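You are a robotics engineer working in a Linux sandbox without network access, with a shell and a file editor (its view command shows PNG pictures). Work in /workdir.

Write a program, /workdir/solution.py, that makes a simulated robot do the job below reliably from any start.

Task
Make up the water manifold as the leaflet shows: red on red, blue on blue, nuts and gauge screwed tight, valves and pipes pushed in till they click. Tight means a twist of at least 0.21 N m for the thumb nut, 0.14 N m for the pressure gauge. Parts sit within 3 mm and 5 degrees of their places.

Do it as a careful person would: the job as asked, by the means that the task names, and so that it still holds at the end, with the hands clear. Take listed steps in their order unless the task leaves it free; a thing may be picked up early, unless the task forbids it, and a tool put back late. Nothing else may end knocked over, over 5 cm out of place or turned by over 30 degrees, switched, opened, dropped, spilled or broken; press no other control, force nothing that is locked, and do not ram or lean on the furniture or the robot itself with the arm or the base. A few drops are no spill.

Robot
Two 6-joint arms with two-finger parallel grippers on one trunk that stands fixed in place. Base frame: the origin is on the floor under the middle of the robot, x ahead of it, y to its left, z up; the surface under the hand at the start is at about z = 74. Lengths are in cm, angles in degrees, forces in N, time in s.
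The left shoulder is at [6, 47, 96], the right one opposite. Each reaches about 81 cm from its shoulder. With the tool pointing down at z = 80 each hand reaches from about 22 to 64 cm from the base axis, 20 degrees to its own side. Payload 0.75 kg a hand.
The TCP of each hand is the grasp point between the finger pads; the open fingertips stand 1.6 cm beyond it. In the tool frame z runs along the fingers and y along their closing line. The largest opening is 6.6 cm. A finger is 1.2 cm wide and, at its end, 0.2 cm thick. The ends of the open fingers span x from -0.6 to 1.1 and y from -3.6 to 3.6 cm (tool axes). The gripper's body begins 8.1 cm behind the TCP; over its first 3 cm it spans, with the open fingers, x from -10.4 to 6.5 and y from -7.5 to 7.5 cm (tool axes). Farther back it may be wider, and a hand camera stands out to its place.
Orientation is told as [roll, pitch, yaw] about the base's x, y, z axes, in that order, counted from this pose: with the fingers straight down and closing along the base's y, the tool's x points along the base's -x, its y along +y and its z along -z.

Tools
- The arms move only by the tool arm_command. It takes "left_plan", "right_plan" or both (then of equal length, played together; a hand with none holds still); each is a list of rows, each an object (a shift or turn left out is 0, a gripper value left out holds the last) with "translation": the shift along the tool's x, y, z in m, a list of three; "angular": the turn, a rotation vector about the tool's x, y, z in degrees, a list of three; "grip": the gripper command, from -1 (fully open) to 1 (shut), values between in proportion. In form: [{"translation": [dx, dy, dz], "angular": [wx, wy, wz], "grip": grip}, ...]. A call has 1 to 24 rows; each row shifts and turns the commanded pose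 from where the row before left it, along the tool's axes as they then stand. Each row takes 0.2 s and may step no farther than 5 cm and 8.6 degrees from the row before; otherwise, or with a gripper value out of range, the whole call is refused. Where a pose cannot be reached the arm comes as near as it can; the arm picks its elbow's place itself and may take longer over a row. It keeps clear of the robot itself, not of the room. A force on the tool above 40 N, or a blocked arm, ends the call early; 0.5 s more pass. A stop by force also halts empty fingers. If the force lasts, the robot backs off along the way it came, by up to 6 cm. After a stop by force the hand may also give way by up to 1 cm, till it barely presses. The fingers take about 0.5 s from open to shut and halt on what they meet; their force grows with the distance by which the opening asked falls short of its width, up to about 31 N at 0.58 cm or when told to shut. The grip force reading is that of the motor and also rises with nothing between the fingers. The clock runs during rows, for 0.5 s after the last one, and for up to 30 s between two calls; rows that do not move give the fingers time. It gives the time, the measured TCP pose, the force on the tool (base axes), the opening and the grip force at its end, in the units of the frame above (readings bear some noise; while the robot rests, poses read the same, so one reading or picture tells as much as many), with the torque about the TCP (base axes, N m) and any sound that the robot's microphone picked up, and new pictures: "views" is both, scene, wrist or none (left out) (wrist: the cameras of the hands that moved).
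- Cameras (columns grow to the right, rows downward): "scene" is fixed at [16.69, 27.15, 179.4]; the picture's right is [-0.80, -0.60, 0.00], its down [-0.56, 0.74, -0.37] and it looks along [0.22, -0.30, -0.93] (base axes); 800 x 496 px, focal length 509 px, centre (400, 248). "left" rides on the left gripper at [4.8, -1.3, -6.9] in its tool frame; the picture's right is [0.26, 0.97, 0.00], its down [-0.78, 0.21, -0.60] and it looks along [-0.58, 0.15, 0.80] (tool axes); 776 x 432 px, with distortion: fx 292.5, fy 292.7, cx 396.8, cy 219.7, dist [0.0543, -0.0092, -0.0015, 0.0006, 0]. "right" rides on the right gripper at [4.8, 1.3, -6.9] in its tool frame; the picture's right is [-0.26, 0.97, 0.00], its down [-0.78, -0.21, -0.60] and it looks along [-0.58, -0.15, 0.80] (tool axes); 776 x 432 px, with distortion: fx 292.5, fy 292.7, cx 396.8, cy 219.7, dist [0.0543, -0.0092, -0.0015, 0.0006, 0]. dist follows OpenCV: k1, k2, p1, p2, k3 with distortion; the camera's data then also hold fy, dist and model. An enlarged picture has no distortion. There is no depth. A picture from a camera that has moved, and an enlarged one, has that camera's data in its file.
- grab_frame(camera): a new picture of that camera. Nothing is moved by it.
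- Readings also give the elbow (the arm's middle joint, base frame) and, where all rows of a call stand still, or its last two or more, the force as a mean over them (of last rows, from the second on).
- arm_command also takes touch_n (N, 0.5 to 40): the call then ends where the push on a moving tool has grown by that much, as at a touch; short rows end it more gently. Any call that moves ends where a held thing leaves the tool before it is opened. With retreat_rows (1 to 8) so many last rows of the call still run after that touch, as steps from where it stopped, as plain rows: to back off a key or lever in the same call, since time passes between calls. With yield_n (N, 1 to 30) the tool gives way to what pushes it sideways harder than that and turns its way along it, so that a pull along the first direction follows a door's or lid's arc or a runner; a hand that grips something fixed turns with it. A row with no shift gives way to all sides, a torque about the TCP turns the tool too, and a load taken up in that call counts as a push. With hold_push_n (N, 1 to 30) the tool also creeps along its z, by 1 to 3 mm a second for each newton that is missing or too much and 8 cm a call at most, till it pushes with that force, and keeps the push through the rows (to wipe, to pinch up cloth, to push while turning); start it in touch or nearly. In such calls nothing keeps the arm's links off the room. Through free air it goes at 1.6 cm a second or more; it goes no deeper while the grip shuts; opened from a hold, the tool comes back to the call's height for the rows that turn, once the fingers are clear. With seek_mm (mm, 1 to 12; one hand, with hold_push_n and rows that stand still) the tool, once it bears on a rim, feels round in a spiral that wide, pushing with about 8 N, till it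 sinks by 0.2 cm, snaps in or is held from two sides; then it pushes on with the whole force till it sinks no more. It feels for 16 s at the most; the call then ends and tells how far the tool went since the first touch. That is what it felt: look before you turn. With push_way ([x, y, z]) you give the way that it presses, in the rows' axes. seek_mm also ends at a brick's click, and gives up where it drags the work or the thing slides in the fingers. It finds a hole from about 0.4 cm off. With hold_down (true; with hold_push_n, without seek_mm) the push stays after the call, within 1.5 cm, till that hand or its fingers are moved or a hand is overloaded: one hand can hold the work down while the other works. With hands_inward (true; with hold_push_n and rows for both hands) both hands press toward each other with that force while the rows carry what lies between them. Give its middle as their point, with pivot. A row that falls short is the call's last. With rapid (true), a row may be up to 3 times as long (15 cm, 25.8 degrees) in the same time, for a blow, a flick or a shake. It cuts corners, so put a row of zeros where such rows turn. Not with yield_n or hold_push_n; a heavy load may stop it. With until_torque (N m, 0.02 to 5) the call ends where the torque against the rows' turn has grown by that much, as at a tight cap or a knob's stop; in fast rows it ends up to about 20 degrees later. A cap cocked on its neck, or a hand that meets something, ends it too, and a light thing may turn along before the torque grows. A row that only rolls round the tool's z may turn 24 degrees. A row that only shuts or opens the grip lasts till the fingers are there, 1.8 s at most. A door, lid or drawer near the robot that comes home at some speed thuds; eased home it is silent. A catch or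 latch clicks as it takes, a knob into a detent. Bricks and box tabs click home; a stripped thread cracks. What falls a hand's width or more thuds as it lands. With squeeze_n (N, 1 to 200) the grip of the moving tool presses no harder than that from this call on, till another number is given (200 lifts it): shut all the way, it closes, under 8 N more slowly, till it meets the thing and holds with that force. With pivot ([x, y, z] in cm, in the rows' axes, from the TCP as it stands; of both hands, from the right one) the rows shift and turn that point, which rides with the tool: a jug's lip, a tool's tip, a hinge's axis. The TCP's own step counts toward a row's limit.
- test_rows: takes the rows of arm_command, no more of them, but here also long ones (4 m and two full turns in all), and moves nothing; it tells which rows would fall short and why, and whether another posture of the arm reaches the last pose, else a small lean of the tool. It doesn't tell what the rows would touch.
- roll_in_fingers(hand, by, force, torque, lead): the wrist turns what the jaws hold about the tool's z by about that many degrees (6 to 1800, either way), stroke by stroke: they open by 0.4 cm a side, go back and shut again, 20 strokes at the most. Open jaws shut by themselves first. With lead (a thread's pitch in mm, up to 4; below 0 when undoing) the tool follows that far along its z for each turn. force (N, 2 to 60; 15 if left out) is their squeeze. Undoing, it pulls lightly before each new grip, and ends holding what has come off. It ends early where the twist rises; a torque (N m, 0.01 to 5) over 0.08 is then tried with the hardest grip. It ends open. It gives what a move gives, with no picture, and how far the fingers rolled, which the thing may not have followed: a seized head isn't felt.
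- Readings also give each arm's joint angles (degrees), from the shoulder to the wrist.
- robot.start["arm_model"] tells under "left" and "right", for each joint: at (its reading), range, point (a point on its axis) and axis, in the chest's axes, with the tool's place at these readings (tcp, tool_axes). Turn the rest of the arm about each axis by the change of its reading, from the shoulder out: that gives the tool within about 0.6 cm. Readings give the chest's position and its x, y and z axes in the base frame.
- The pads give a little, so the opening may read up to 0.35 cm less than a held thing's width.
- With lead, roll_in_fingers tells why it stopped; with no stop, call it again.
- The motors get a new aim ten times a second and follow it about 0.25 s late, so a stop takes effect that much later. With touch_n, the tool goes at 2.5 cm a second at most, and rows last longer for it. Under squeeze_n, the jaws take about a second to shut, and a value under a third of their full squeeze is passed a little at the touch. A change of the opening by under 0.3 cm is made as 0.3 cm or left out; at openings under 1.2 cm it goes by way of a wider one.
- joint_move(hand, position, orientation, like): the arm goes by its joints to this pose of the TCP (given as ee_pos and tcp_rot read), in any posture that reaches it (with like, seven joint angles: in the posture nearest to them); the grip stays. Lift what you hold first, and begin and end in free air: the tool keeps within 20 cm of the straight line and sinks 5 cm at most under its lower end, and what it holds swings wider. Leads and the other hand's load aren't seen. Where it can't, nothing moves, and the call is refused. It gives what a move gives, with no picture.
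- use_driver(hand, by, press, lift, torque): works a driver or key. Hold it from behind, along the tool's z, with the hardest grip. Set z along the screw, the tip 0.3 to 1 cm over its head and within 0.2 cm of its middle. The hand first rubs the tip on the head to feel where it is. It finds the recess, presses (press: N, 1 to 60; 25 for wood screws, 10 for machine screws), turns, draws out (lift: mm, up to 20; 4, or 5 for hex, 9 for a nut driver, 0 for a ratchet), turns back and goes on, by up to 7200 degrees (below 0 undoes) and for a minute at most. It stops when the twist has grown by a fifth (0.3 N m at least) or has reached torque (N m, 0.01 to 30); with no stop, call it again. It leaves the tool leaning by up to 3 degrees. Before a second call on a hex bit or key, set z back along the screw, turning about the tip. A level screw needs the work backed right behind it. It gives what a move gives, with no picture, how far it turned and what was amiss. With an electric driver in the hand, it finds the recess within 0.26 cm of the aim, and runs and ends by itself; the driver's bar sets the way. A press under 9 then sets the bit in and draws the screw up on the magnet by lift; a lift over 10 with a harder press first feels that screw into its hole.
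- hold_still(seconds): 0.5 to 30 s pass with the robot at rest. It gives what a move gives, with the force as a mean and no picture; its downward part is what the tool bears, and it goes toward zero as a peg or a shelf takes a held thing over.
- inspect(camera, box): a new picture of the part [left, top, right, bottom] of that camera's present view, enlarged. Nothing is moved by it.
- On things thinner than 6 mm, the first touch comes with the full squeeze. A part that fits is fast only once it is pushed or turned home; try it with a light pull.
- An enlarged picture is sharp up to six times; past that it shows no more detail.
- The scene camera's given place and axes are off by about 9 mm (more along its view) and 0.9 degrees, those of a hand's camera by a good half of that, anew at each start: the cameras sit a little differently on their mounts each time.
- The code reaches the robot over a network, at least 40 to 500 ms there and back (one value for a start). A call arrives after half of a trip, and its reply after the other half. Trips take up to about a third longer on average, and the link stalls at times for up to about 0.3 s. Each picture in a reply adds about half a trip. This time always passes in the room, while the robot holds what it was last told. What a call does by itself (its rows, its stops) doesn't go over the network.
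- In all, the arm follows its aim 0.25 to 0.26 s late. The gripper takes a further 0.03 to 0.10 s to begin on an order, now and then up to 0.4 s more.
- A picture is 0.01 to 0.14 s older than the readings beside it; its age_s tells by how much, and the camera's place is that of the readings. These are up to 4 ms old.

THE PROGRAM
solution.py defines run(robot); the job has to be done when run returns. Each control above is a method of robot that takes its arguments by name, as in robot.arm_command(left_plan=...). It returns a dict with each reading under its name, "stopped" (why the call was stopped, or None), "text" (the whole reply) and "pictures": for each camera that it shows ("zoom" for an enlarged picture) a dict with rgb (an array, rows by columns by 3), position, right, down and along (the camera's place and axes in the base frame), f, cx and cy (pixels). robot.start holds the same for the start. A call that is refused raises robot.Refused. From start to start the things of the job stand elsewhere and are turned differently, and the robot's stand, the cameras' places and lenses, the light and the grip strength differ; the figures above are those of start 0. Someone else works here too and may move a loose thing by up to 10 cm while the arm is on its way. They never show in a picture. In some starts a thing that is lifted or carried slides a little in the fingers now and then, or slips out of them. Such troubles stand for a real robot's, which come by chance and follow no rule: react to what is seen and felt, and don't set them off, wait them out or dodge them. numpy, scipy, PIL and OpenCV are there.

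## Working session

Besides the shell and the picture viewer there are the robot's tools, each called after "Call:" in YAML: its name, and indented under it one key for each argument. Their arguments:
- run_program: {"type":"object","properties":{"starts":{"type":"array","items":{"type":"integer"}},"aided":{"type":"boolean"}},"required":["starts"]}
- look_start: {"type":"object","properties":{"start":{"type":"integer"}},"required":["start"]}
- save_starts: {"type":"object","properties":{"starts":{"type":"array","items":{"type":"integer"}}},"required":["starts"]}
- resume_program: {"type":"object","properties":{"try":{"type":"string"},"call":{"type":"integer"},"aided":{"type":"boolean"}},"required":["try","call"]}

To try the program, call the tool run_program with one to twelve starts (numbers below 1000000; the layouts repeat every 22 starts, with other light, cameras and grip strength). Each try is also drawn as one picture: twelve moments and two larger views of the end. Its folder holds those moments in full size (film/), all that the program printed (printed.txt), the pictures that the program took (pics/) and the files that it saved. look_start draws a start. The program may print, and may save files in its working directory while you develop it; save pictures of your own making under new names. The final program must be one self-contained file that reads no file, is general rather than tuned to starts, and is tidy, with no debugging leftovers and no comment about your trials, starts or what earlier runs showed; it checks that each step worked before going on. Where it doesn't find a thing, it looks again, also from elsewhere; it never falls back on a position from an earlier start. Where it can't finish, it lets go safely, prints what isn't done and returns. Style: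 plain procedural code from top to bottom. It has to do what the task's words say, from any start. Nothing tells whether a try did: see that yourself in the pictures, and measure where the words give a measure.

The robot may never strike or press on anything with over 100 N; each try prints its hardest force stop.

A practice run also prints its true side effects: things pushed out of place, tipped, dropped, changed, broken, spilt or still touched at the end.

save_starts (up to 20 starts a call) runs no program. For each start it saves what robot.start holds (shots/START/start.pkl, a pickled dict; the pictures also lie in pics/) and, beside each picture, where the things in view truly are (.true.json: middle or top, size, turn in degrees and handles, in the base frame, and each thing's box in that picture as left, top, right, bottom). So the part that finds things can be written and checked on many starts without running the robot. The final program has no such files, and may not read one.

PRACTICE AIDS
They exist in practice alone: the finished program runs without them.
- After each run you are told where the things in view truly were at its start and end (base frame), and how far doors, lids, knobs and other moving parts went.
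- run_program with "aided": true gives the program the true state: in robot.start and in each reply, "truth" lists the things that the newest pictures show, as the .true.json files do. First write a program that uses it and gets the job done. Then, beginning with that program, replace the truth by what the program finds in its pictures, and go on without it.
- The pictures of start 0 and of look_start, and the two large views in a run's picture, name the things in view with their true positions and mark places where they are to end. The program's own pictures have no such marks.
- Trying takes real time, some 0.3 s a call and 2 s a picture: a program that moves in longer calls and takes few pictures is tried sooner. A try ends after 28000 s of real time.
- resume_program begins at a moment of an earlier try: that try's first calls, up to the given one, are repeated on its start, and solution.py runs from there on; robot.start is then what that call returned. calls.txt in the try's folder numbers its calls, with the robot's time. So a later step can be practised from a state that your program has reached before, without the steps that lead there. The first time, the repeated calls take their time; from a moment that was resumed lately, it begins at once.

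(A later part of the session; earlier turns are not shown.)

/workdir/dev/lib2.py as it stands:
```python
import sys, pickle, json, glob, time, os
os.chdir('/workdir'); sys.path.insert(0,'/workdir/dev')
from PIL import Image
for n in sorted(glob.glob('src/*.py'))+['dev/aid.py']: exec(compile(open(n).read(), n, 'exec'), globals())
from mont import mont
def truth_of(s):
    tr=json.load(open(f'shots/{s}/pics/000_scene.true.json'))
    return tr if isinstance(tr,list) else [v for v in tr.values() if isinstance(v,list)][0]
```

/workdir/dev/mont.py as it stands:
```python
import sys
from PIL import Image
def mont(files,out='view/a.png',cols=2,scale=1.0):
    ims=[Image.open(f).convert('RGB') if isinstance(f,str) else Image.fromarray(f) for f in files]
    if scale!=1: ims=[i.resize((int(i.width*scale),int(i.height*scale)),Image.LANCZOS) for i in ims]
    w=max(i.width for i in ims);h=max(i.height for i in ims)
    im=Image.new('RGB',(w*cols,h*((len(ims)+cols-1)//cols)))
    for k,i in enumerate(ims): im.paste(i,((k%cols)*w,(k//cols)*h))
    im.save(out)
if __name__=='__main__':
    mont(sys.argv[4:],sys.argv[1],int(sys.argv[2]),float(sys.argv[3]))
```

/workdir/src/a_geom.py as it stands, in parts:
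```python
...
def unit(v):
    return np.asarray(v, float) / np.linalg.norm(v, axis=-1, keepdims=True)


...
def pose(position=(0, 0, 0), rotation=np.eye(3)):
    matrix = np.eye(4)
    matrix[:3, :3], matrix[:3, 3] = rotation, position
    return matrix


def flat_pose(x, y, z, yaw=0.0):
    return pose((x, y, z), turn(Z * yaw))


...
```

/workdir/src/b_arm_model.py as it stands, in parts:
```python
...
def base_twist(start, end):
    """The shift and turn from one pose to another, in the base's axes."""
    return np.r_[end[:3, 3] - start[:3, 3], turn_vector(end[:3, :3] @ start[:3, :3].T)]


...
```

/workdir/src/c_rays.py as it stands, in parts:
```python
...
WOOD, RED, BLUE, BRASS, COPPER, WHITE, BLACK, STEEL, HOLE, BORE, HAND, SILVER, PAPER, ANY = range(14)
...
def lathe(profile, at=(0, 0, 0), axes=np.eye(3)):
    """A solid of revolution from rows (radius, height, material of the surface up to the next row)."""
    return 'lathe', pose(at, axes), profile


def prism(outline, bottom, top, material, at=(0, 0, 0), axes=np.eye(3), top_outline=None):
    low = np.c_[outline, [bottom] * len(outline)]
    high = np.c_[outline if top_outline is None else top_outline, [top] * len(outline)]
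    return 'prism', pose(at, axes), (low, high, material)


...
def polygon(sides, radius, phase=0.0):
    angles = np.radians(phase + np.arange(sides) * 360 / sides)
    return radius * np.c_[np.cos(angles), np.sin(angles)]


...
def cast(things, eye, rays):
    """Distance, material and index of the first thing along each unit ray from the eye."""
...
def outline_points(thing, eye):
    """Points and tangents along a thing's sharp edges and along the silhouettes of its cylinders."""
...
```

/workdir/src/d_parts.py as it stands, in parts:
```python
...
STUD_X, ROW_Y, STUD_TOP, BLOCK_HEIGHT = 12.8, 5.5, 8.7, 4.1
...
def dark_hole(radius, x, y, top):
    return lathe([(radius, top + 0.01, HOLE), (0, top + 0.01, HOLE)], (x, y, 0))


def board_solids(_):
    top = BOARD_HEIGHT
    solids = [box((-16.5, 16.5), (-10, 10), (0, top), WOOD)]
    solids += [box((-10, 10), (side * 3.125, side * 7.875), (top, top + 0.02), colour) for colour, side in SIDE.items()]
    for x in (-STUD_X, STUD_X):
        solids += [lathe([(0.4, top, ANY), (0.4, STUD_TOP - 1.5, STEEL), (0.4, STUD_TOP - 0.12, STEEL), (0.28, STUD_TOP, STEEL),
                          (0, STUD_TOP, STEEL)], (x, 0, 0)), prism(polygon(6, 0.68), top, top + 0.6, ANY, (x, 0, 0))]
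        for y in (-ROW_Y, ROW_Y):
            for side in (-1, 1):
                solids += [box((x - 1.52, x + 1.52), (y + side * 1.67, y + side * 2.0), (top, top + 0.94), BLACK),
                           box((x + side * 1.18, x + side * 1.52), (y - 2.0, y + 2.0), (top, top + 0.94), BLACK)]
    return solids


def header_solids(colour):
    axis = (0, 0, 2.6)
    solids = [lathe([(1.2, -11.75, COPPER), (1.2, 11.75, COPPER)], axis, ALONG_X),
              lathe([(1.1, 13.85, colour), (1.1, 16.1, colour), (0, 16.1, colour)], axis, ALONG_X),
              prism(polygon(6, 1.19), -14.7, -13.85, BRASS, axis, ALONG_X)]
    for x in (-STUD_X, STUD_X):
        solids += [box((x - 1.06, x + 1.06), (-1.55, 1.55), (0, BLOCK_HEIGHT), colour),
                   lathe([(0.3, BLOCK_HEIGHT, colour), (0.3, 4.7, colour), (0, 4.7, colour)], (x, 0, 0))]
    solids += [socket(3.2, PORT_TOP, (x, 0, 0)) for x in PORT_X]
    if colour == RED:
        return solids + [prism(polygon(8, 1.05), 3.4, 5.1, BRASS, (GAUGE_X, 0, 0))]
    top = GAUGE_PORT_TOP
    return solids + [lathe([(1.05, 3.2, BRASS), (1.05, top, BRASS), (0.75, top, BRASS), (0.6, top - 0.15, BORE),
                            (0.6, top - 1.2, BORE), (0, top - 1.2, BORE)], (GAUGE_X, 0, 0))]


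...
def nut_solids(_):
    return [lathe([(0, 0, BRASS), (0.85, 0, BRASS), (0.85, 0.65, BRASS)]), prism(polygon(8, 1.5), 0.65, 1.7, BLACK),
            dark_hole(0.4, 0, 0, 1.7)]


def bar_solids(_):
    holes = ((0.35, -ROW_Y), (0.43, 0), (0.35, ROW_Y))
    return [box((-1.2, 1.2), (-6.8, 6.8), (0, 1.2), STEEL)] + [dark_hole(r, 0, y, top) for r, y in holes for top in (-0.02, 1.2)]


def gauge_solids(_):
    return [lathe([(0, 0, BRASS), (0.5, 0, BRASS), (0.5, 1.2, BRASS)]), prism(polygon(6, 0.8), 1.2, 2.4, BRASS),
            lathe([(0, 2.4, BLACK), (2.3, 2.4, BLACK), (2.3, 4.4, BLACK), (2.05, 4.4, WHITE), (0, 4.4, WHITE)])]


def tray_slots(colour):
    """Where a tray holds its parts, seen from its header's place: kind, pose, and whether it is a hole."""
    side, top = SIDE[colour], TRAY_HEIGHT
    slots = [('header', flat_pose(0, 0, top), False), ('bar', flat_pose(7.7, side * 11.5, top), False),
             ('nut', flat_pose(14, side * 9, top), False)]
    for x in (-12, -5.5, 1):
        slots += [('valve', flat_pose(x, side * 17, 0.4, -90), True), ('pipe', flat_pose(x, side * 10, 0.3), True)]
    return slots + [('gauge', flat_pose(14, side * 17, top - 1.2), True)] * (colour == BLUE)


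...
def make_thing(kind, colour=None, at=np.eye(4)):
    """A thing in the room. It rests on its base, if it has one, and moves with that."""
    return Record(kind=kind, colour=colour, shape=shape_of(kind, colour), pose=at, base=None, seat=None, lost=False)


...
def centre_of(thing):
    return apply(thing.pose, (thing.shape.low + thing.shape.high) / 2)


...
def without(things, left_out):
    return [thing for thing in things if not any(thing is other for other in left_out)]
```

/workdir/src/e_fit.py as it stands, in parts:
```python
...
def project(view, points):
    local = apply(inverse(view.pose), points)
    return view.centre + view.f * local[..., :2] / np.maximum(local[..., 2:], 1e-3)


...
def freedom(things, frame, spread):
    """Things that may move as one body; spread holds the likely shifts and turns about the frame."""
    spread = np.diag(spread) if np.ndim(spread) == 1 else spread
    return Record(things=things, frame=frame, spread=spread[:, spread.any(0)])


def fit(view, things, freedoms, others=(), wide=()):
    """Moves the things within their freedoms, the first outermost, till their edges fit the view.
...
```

View /workdir/view/a.png

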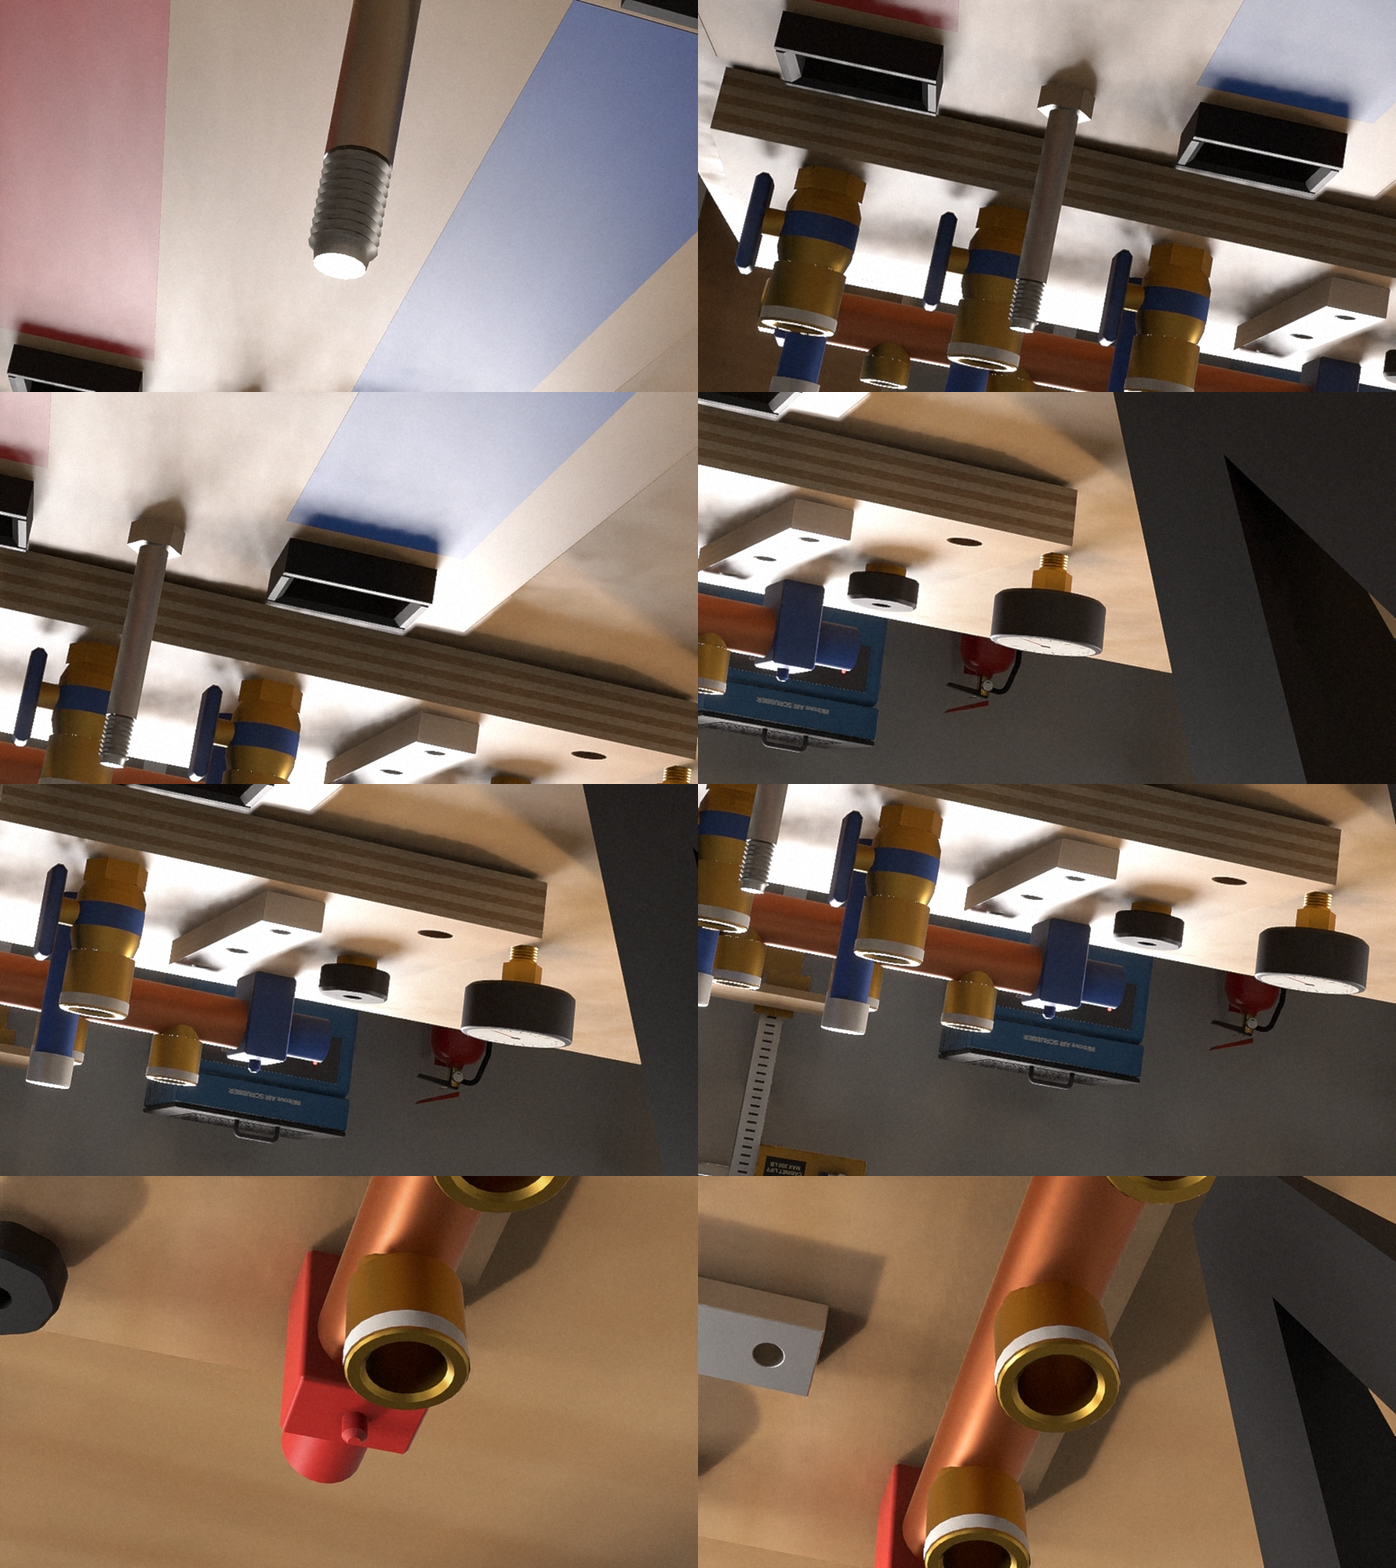

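View /workdir/view/b.png

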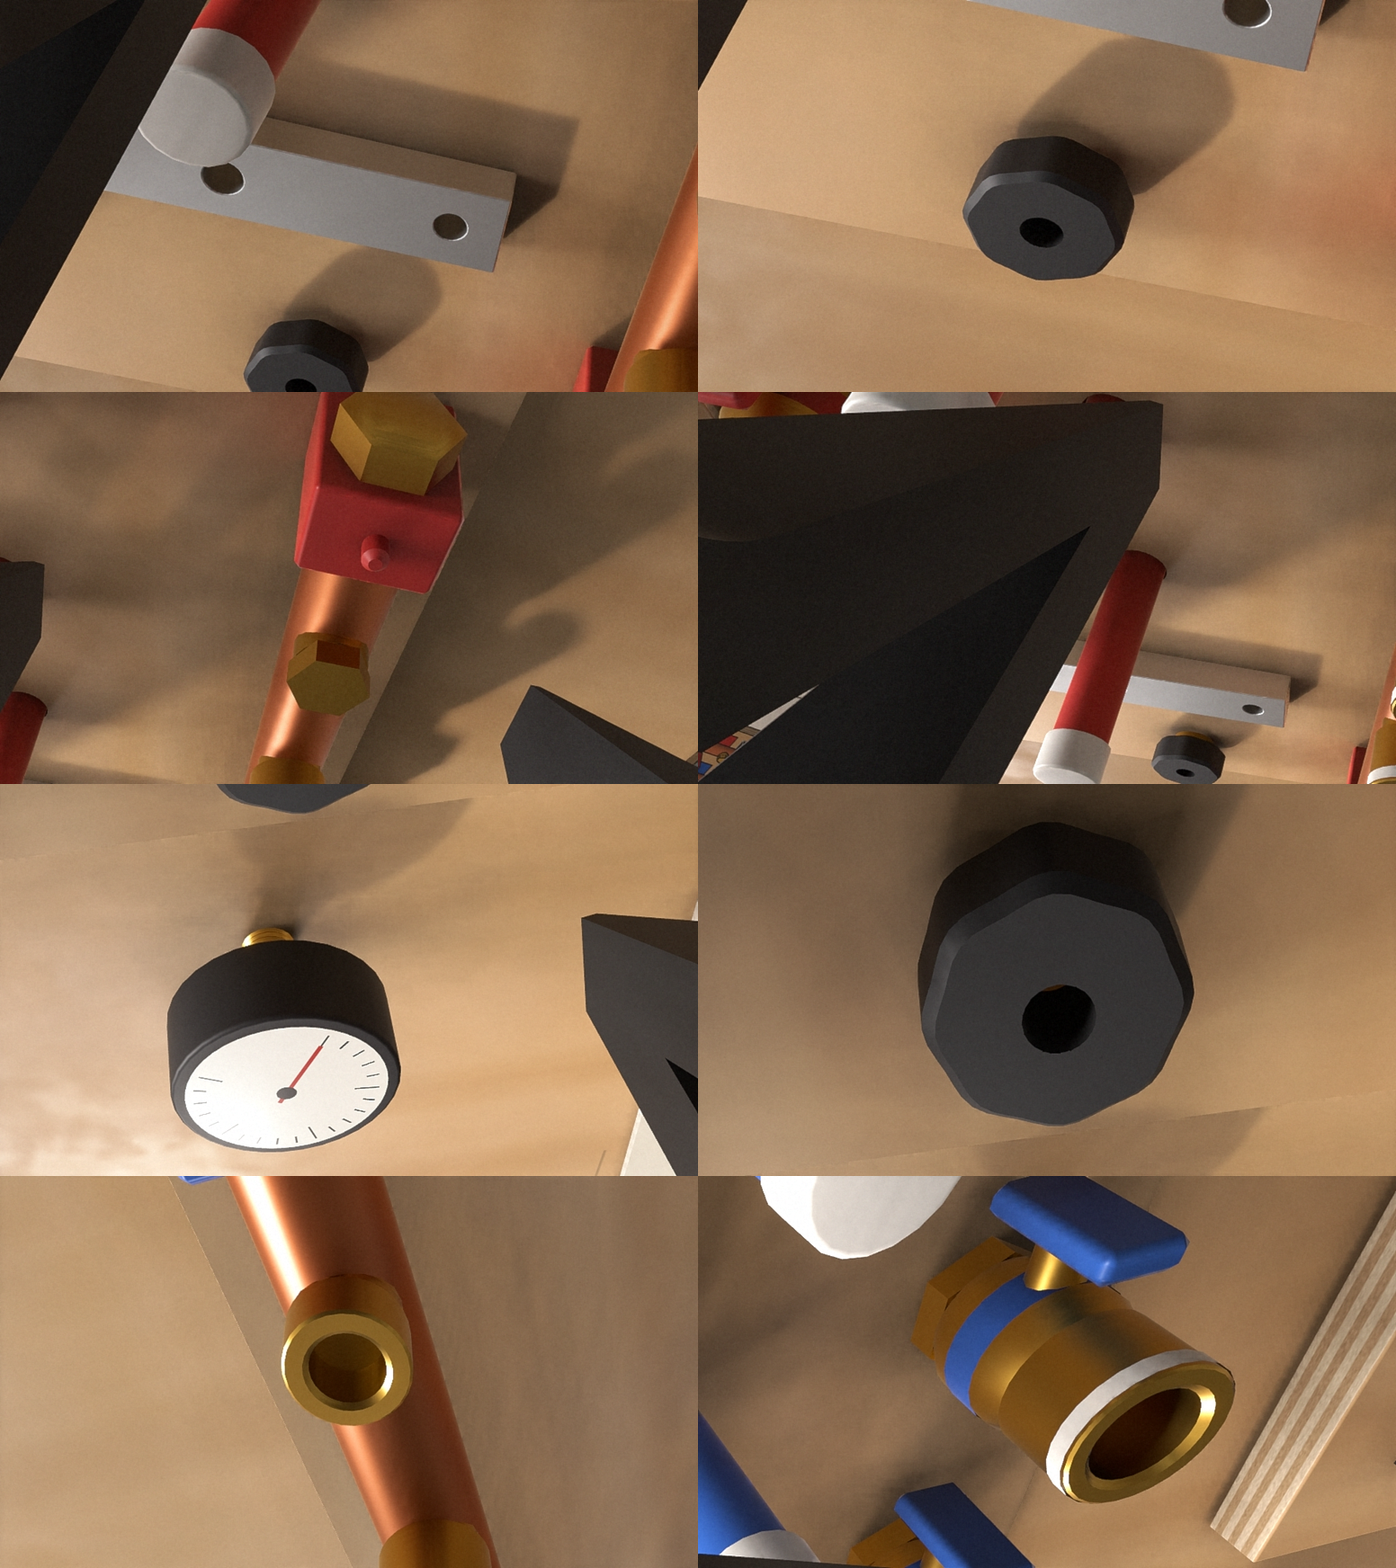

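```bash
cd /workdir && cat > dev/z2.py <<'EOF'
exec(open('/workdir/dev/lib2.py').read())
Z_, TH, LOG_ = pickle.load(open('runs/009_start0/z.pkl','rb'))
things=[make_thing(k,c,p) for k,c,p in TH]
zs=[z for z in Z_ if z[0]!='full']
T=lambda k,c=None:[t for t in things if t.kind==k and t.colour==c]
def wire(view,t,im,col=(0,255,0)):
    eye=view.pose[:3,3]; p,_=outline_points(t,eye)
    d,_,_=cast([t],eye,unit(p-eye)); ok=d>np.linalg.norm(p-eye,axis=1)-0.15
    for u in project(view,p[ok]):
        if np.abs(u).max()<3000: cv2.circle(im,(int(u[0]*16),int(u[1]*16)),14,col,-1,cv2.LINE_AA,4)
def one(i,t,spread=(0.3,0.3,0,0,0,1),crop=None):
    v=zs[i][2]
    r=fit(v,[t],[freedom([t],pose(centre_of(t)),spread)],without(things,[t]),[0])
    print(i,t.kind,r.count,round(r.share,2),base_twist(t.pose,r.poses[0]))
    t2=make_thing(t.kind,t.colour,r.poses[0]); im=v.rgb.copy(); wire(v,t2,im); return im
if __name__=='__main__':
    T('gauge')[0].pose=pose((66.8,-35.6,74))
    ims=[one(0,T('board')[0]),one(1,T('board')[0]),one(4,T('gauge')[0],(1,1,0,0,0,0)),one(4,T('nut')[1],(1,1,0,0,0,20)),one(12,T('gauge')[0],(1,1,0,0,0,0)),one(13,T('nut')[1],(1,1,0,0,0,20))]
    mont(ims,'view/a.png',2,1)
    ims=[one(6,T('header',RED)[0]),one(8,T('bar')[0]),one(10,T('header',RED)[0]),one(14,T('header',BLUE)[0]),one(15,T('valve',BLUE)[1],(.3,.3,0,0,0,10)),one(5,T('valve',BLUE)[2],(.5,.5,0,0,0,10))]
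    mont(ims,'view/b.png',2,1)
EOF
python3 dev/z2.py
```

```text
0 board 659 0.19 [-0.04  0.37  0.    0.    0.   -0.09]
1 board 504 0.52 [ 0.02  0.34  0.    0.    0.   -0.53]
4 gauge 166 0.66 [-0.33  0.14  0.    0.    0.    0.  ]
4 nut 108 0.36 [ -0.41   1.04   0.     0.     0.   -20.94]
12 gauge 281 0.38 [ 0.39 -1.64  0.    0.    0.    0.  ]
13 nut 111 0.18 [-0.1   0.    0.    0.    0.   13.48]
6 header 410 0.71 [0.03 0.05 0.   0.   0.   0.13]
8 bar 244 0.46 [0.02 0.03 0.   0.   0.   0.33]
10 header 378 0.55 [-0.02  0.06  0.    0.    0.    0.32]
14 header 254 0.54 [-0.08  0.08  0.    0.    0.    0.17]
15 valve 412 0.43 [-0.17 -0.03  0.    0.    0.   -0.31]
5 valve 344 0.59 [-0.28  0.8   0.    0.    0.   -0.56]
```

View /workdir/view/a.png

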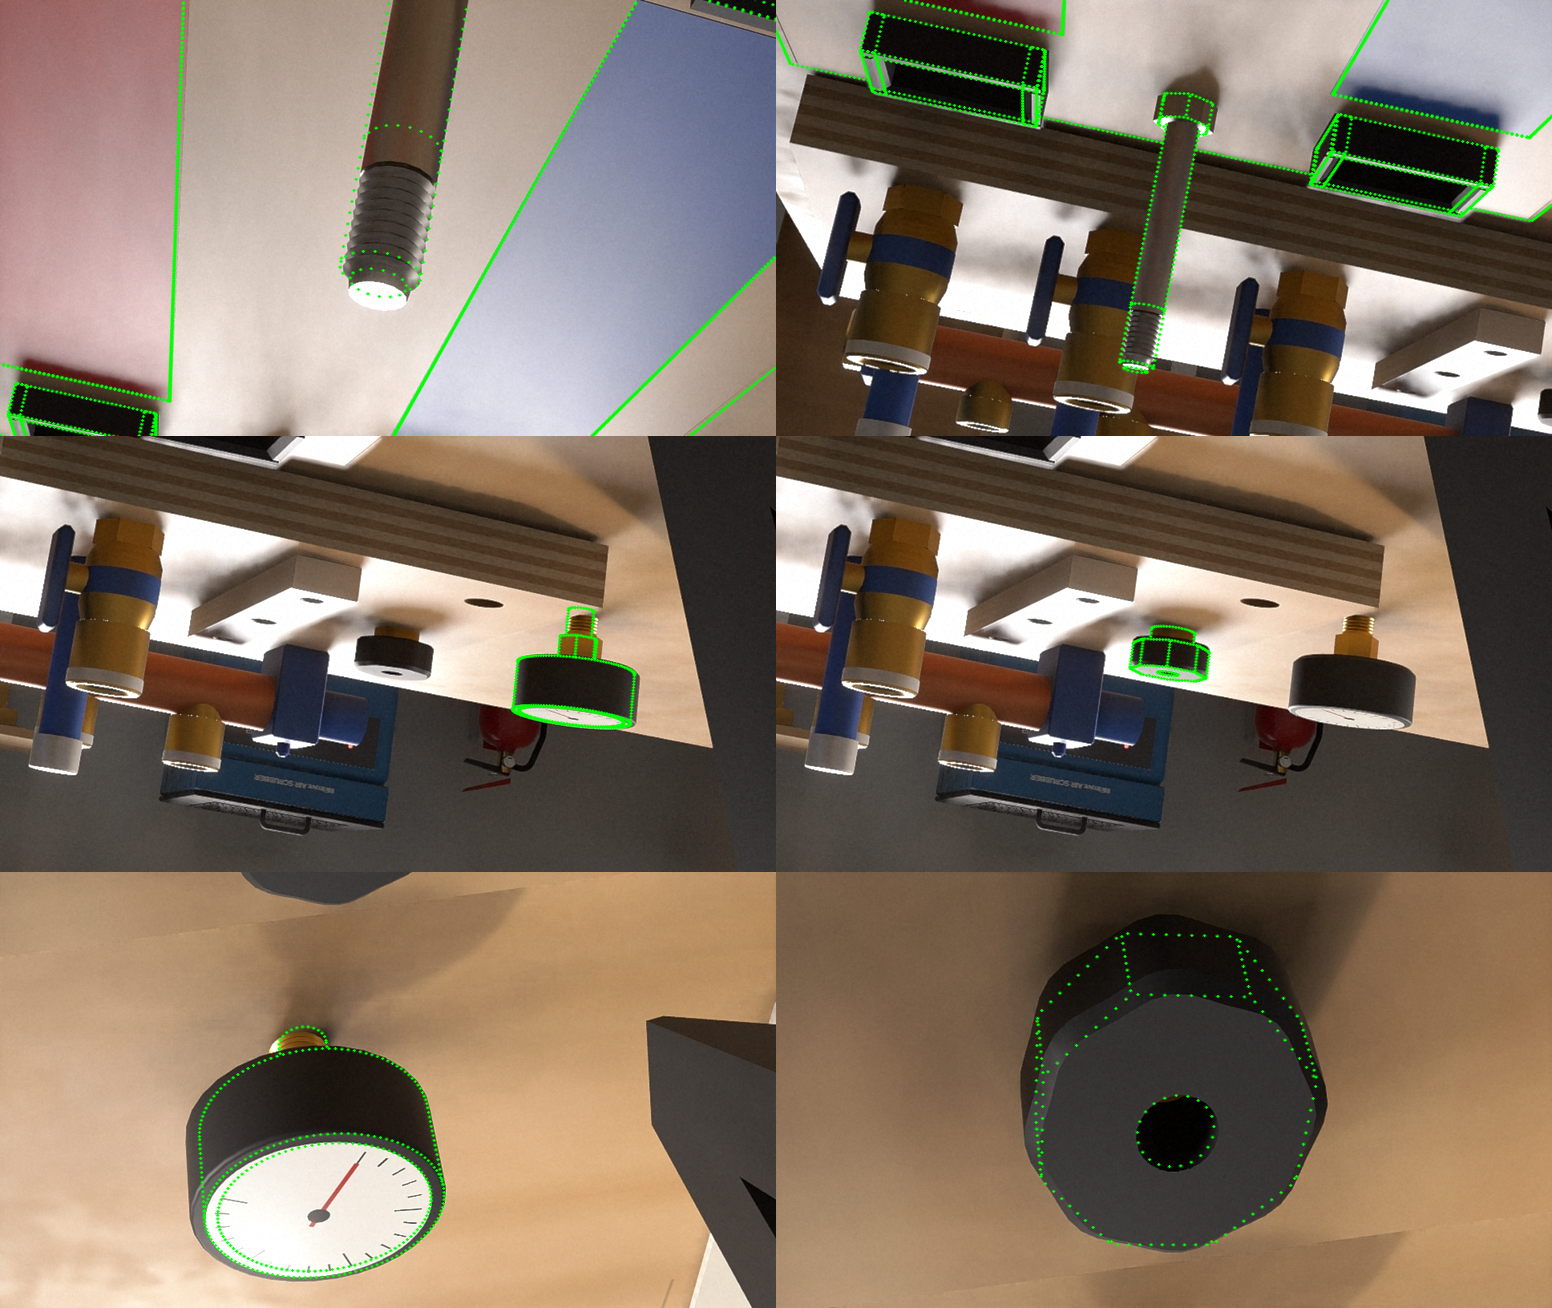

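View /workdir/view/b.png

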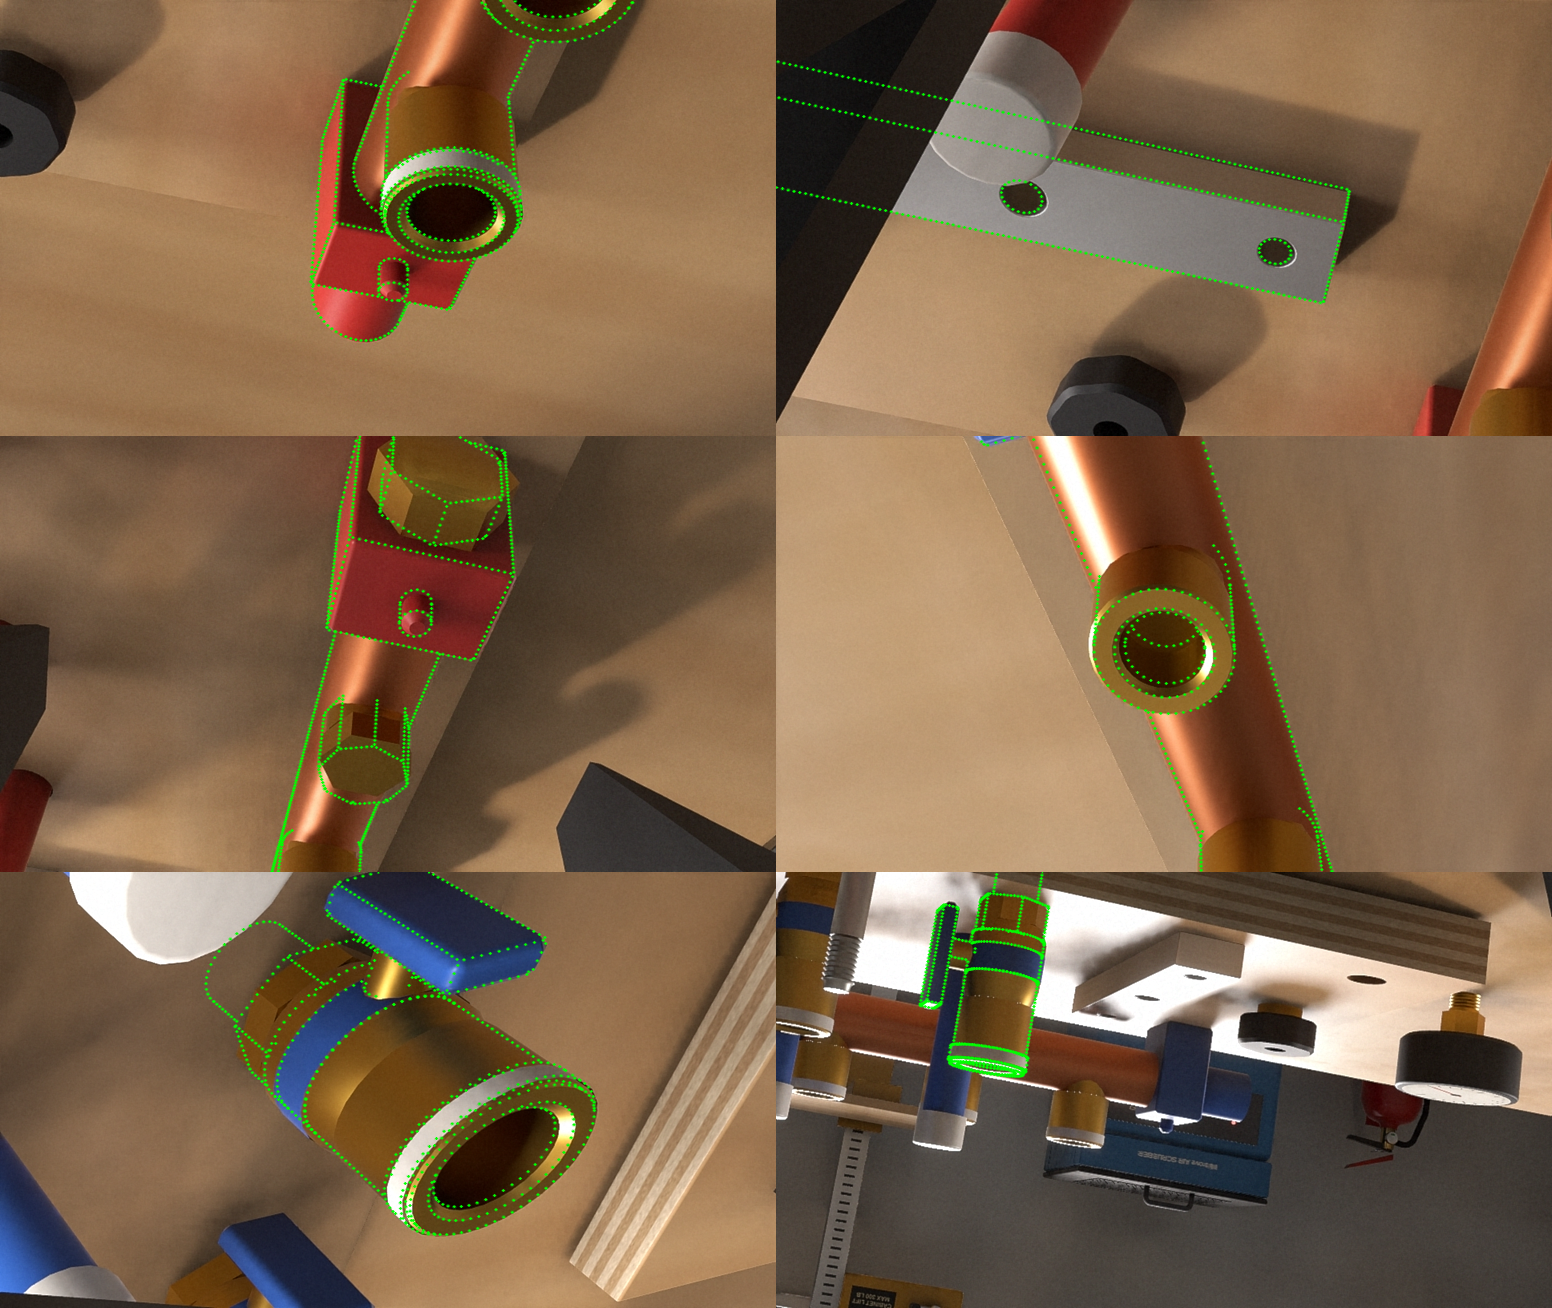

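```bash
cd /workdir && python3 - <<'EOF'
import re
p='src/d_parts.py'; s=open(p).read()
def rep(a,b):
    global s
    assert a in s, a
    s=s.replace(a,b)
rep("""        solids += [lathe([(0.4, top, ANY), (0.4, STUD_TOP - 1.5, STEEL), (0.4, STUD_TOP - 0.12, STEEL), (0.28, STUD_TOP, STEEL),
                          (0, STUD_TOP, STEEL)], (x, 0, 0)), prism(polygon(6, 0.68), top, top + 0.6, ANY, (x, 0, 0))]""",
"""        solids += [lathe([(0.35, top, ANY), (0.35, STUD_TOP - 1.35, STEEL), (0.38, STUD_TOP - 1.3, STEEL),
                          (0.38, STUD_TOP - 0.2, STEEL), (0.27, STUD_TOP, STEEL), (0, STUD_TOP, STEEL)], (x, 0, 0)),
                   prism(polygon(6, 0.68), top, top + 0.6, ANY, (x, 0, 0))]""")
rep("prism(polygon(6, 1.19), -14.7","prism(polygon(6, 1.25, 30), -14.7")
rep("lathe([(0.3, BLOCK_HEIGHT, colour), (0.3, 4.7, colour), (0, 4.7, colour)], (x, 0, 0))","lathe([(0.3, BLOCK_HEIGHT, colour), (0.3, 4.6, colour), (0.15, 4.8, colour), (0, 4.8, colour)], (x, 0, 0))")
rep("prism(polygon(8, 1.05), 3.4, 5.1, BRASS","prism(polygon(6, 1.1, 30), 3.4, 5.1, BRASS")
rep("""lathe([(1.05, 3.2, BRASS), (1.05, top, BRASS), (0.75, top, BRASS), (0.6, top - 0.15, BORE),
                            (0.6, top - 1.2, BORE), (0, top - 1.2, BORE)]""","""lathe([(1.07, 3.2, BRASS), (1.07, top, BRASS), (0.77, top, BRASS), (0.65, top - 0.12, BORE),
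                            (0.65, top - 1.2, BORE), (0, top - 1.2, BORE)]""")
rep("""    return [lathe([(0, 0, BRASS), (0.85, 0, BRASS), (0.85, 0.65, BRASS)]), prism(polygon(8, 1.5), 0.65, 1.7, BLACK),
            dark_hole(0.4, 0, 0, 1.7)]""","""    return [lathe([(0.42, 0, BRASS), (0.85, 0, BRASS), (0.85, 0.65, BLACK), (1.58, 0.65, BLACK), (1.58, 1.6, BLACK),
                   (1.47, 1.75, BLACK), (0, 1.75, BLACK)]), dark_hole(0.42, 0, 0, -0.02)]""")
rep("holes = ((0.35, -ROW_Y), (0.43, 0), (0.35, ROW_Y))","holes = ((0.4, -ROW_Y), (0.46, 0), (0.4, ROW_Y))")
rep("""    return [lathe([(0, 0, BRASS), (0.5, 0, BRASS), (0.5, 1.2, BRASS)]), prism(polygon(6, 0.8), 1.2, 2.4, BRASS),
            lathe([(0, 2.4, BLACK), (2.3, 2.4, BLACK), (2.3, 4.4, BLACK), (2.05, 4.4, WHITE), (0, 4.4, WHITE)])]""",
"""    return [lathe([(0, 0, BRASS), (0.58, 0, BRASS), (0.58, 1.0, BRASS), (0.8, 1.0, BRASS), (0.8, 2.2, BLACK),
                   (2.4, 2.2, BLACK), (2.4, 4.15, BLACK), (2.18, 4.25, WHITE), (0, 4.25, WHITE)])]""")
rep("flat_pose(14, side * 17, top - 1.2)","flat_pose(14, side * 17, top - 1.0)")
open(p,'w').write(s)
EOF
cat > dev/z3.py <<'EOF'
exec(open('/workdir/dev/z2.py').read().split("if __name__")[0])
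T('gauge')[0].pose=pose((66.8,-35.6,74))
ims=[one(4,T('gauge')[0],(1,1,0,0,0,0))[130:330,560:776],one(4,T('nut')[1],(1,1,0,0,0,0))[130:330,290:506],one(12,T('gauge')[0],(1,1,0.1,0,0,0))[130:430,160:480],one(13,T('nut')[1],(1,1,0.1,0,0,0))[20:400,220:580]]
import cv2
ims=[cv2.resize(i,(400,int(400*i.shape[0]/i.shape[1])),interpolation=cv2.INTER_CUBIC) for i in ims]
mont(ims,'view/a.png',4,1)
EOF
python3 dev/z3.py
```

```text
4 gauge 198 0.73 [ 0.31 -0.99  0.    0.    0.    0.  ]
4 nut 101 0.25 [-0.42  1.07  0.    0.    0.    0.  ]
12 gauge 262 0.81 [ 0.36 -1.76  0.24  0.    0.    0.  ]
13 nut 104 0.35 [ 0.    0.01 -0.17  0.    0.    0.  ]
```

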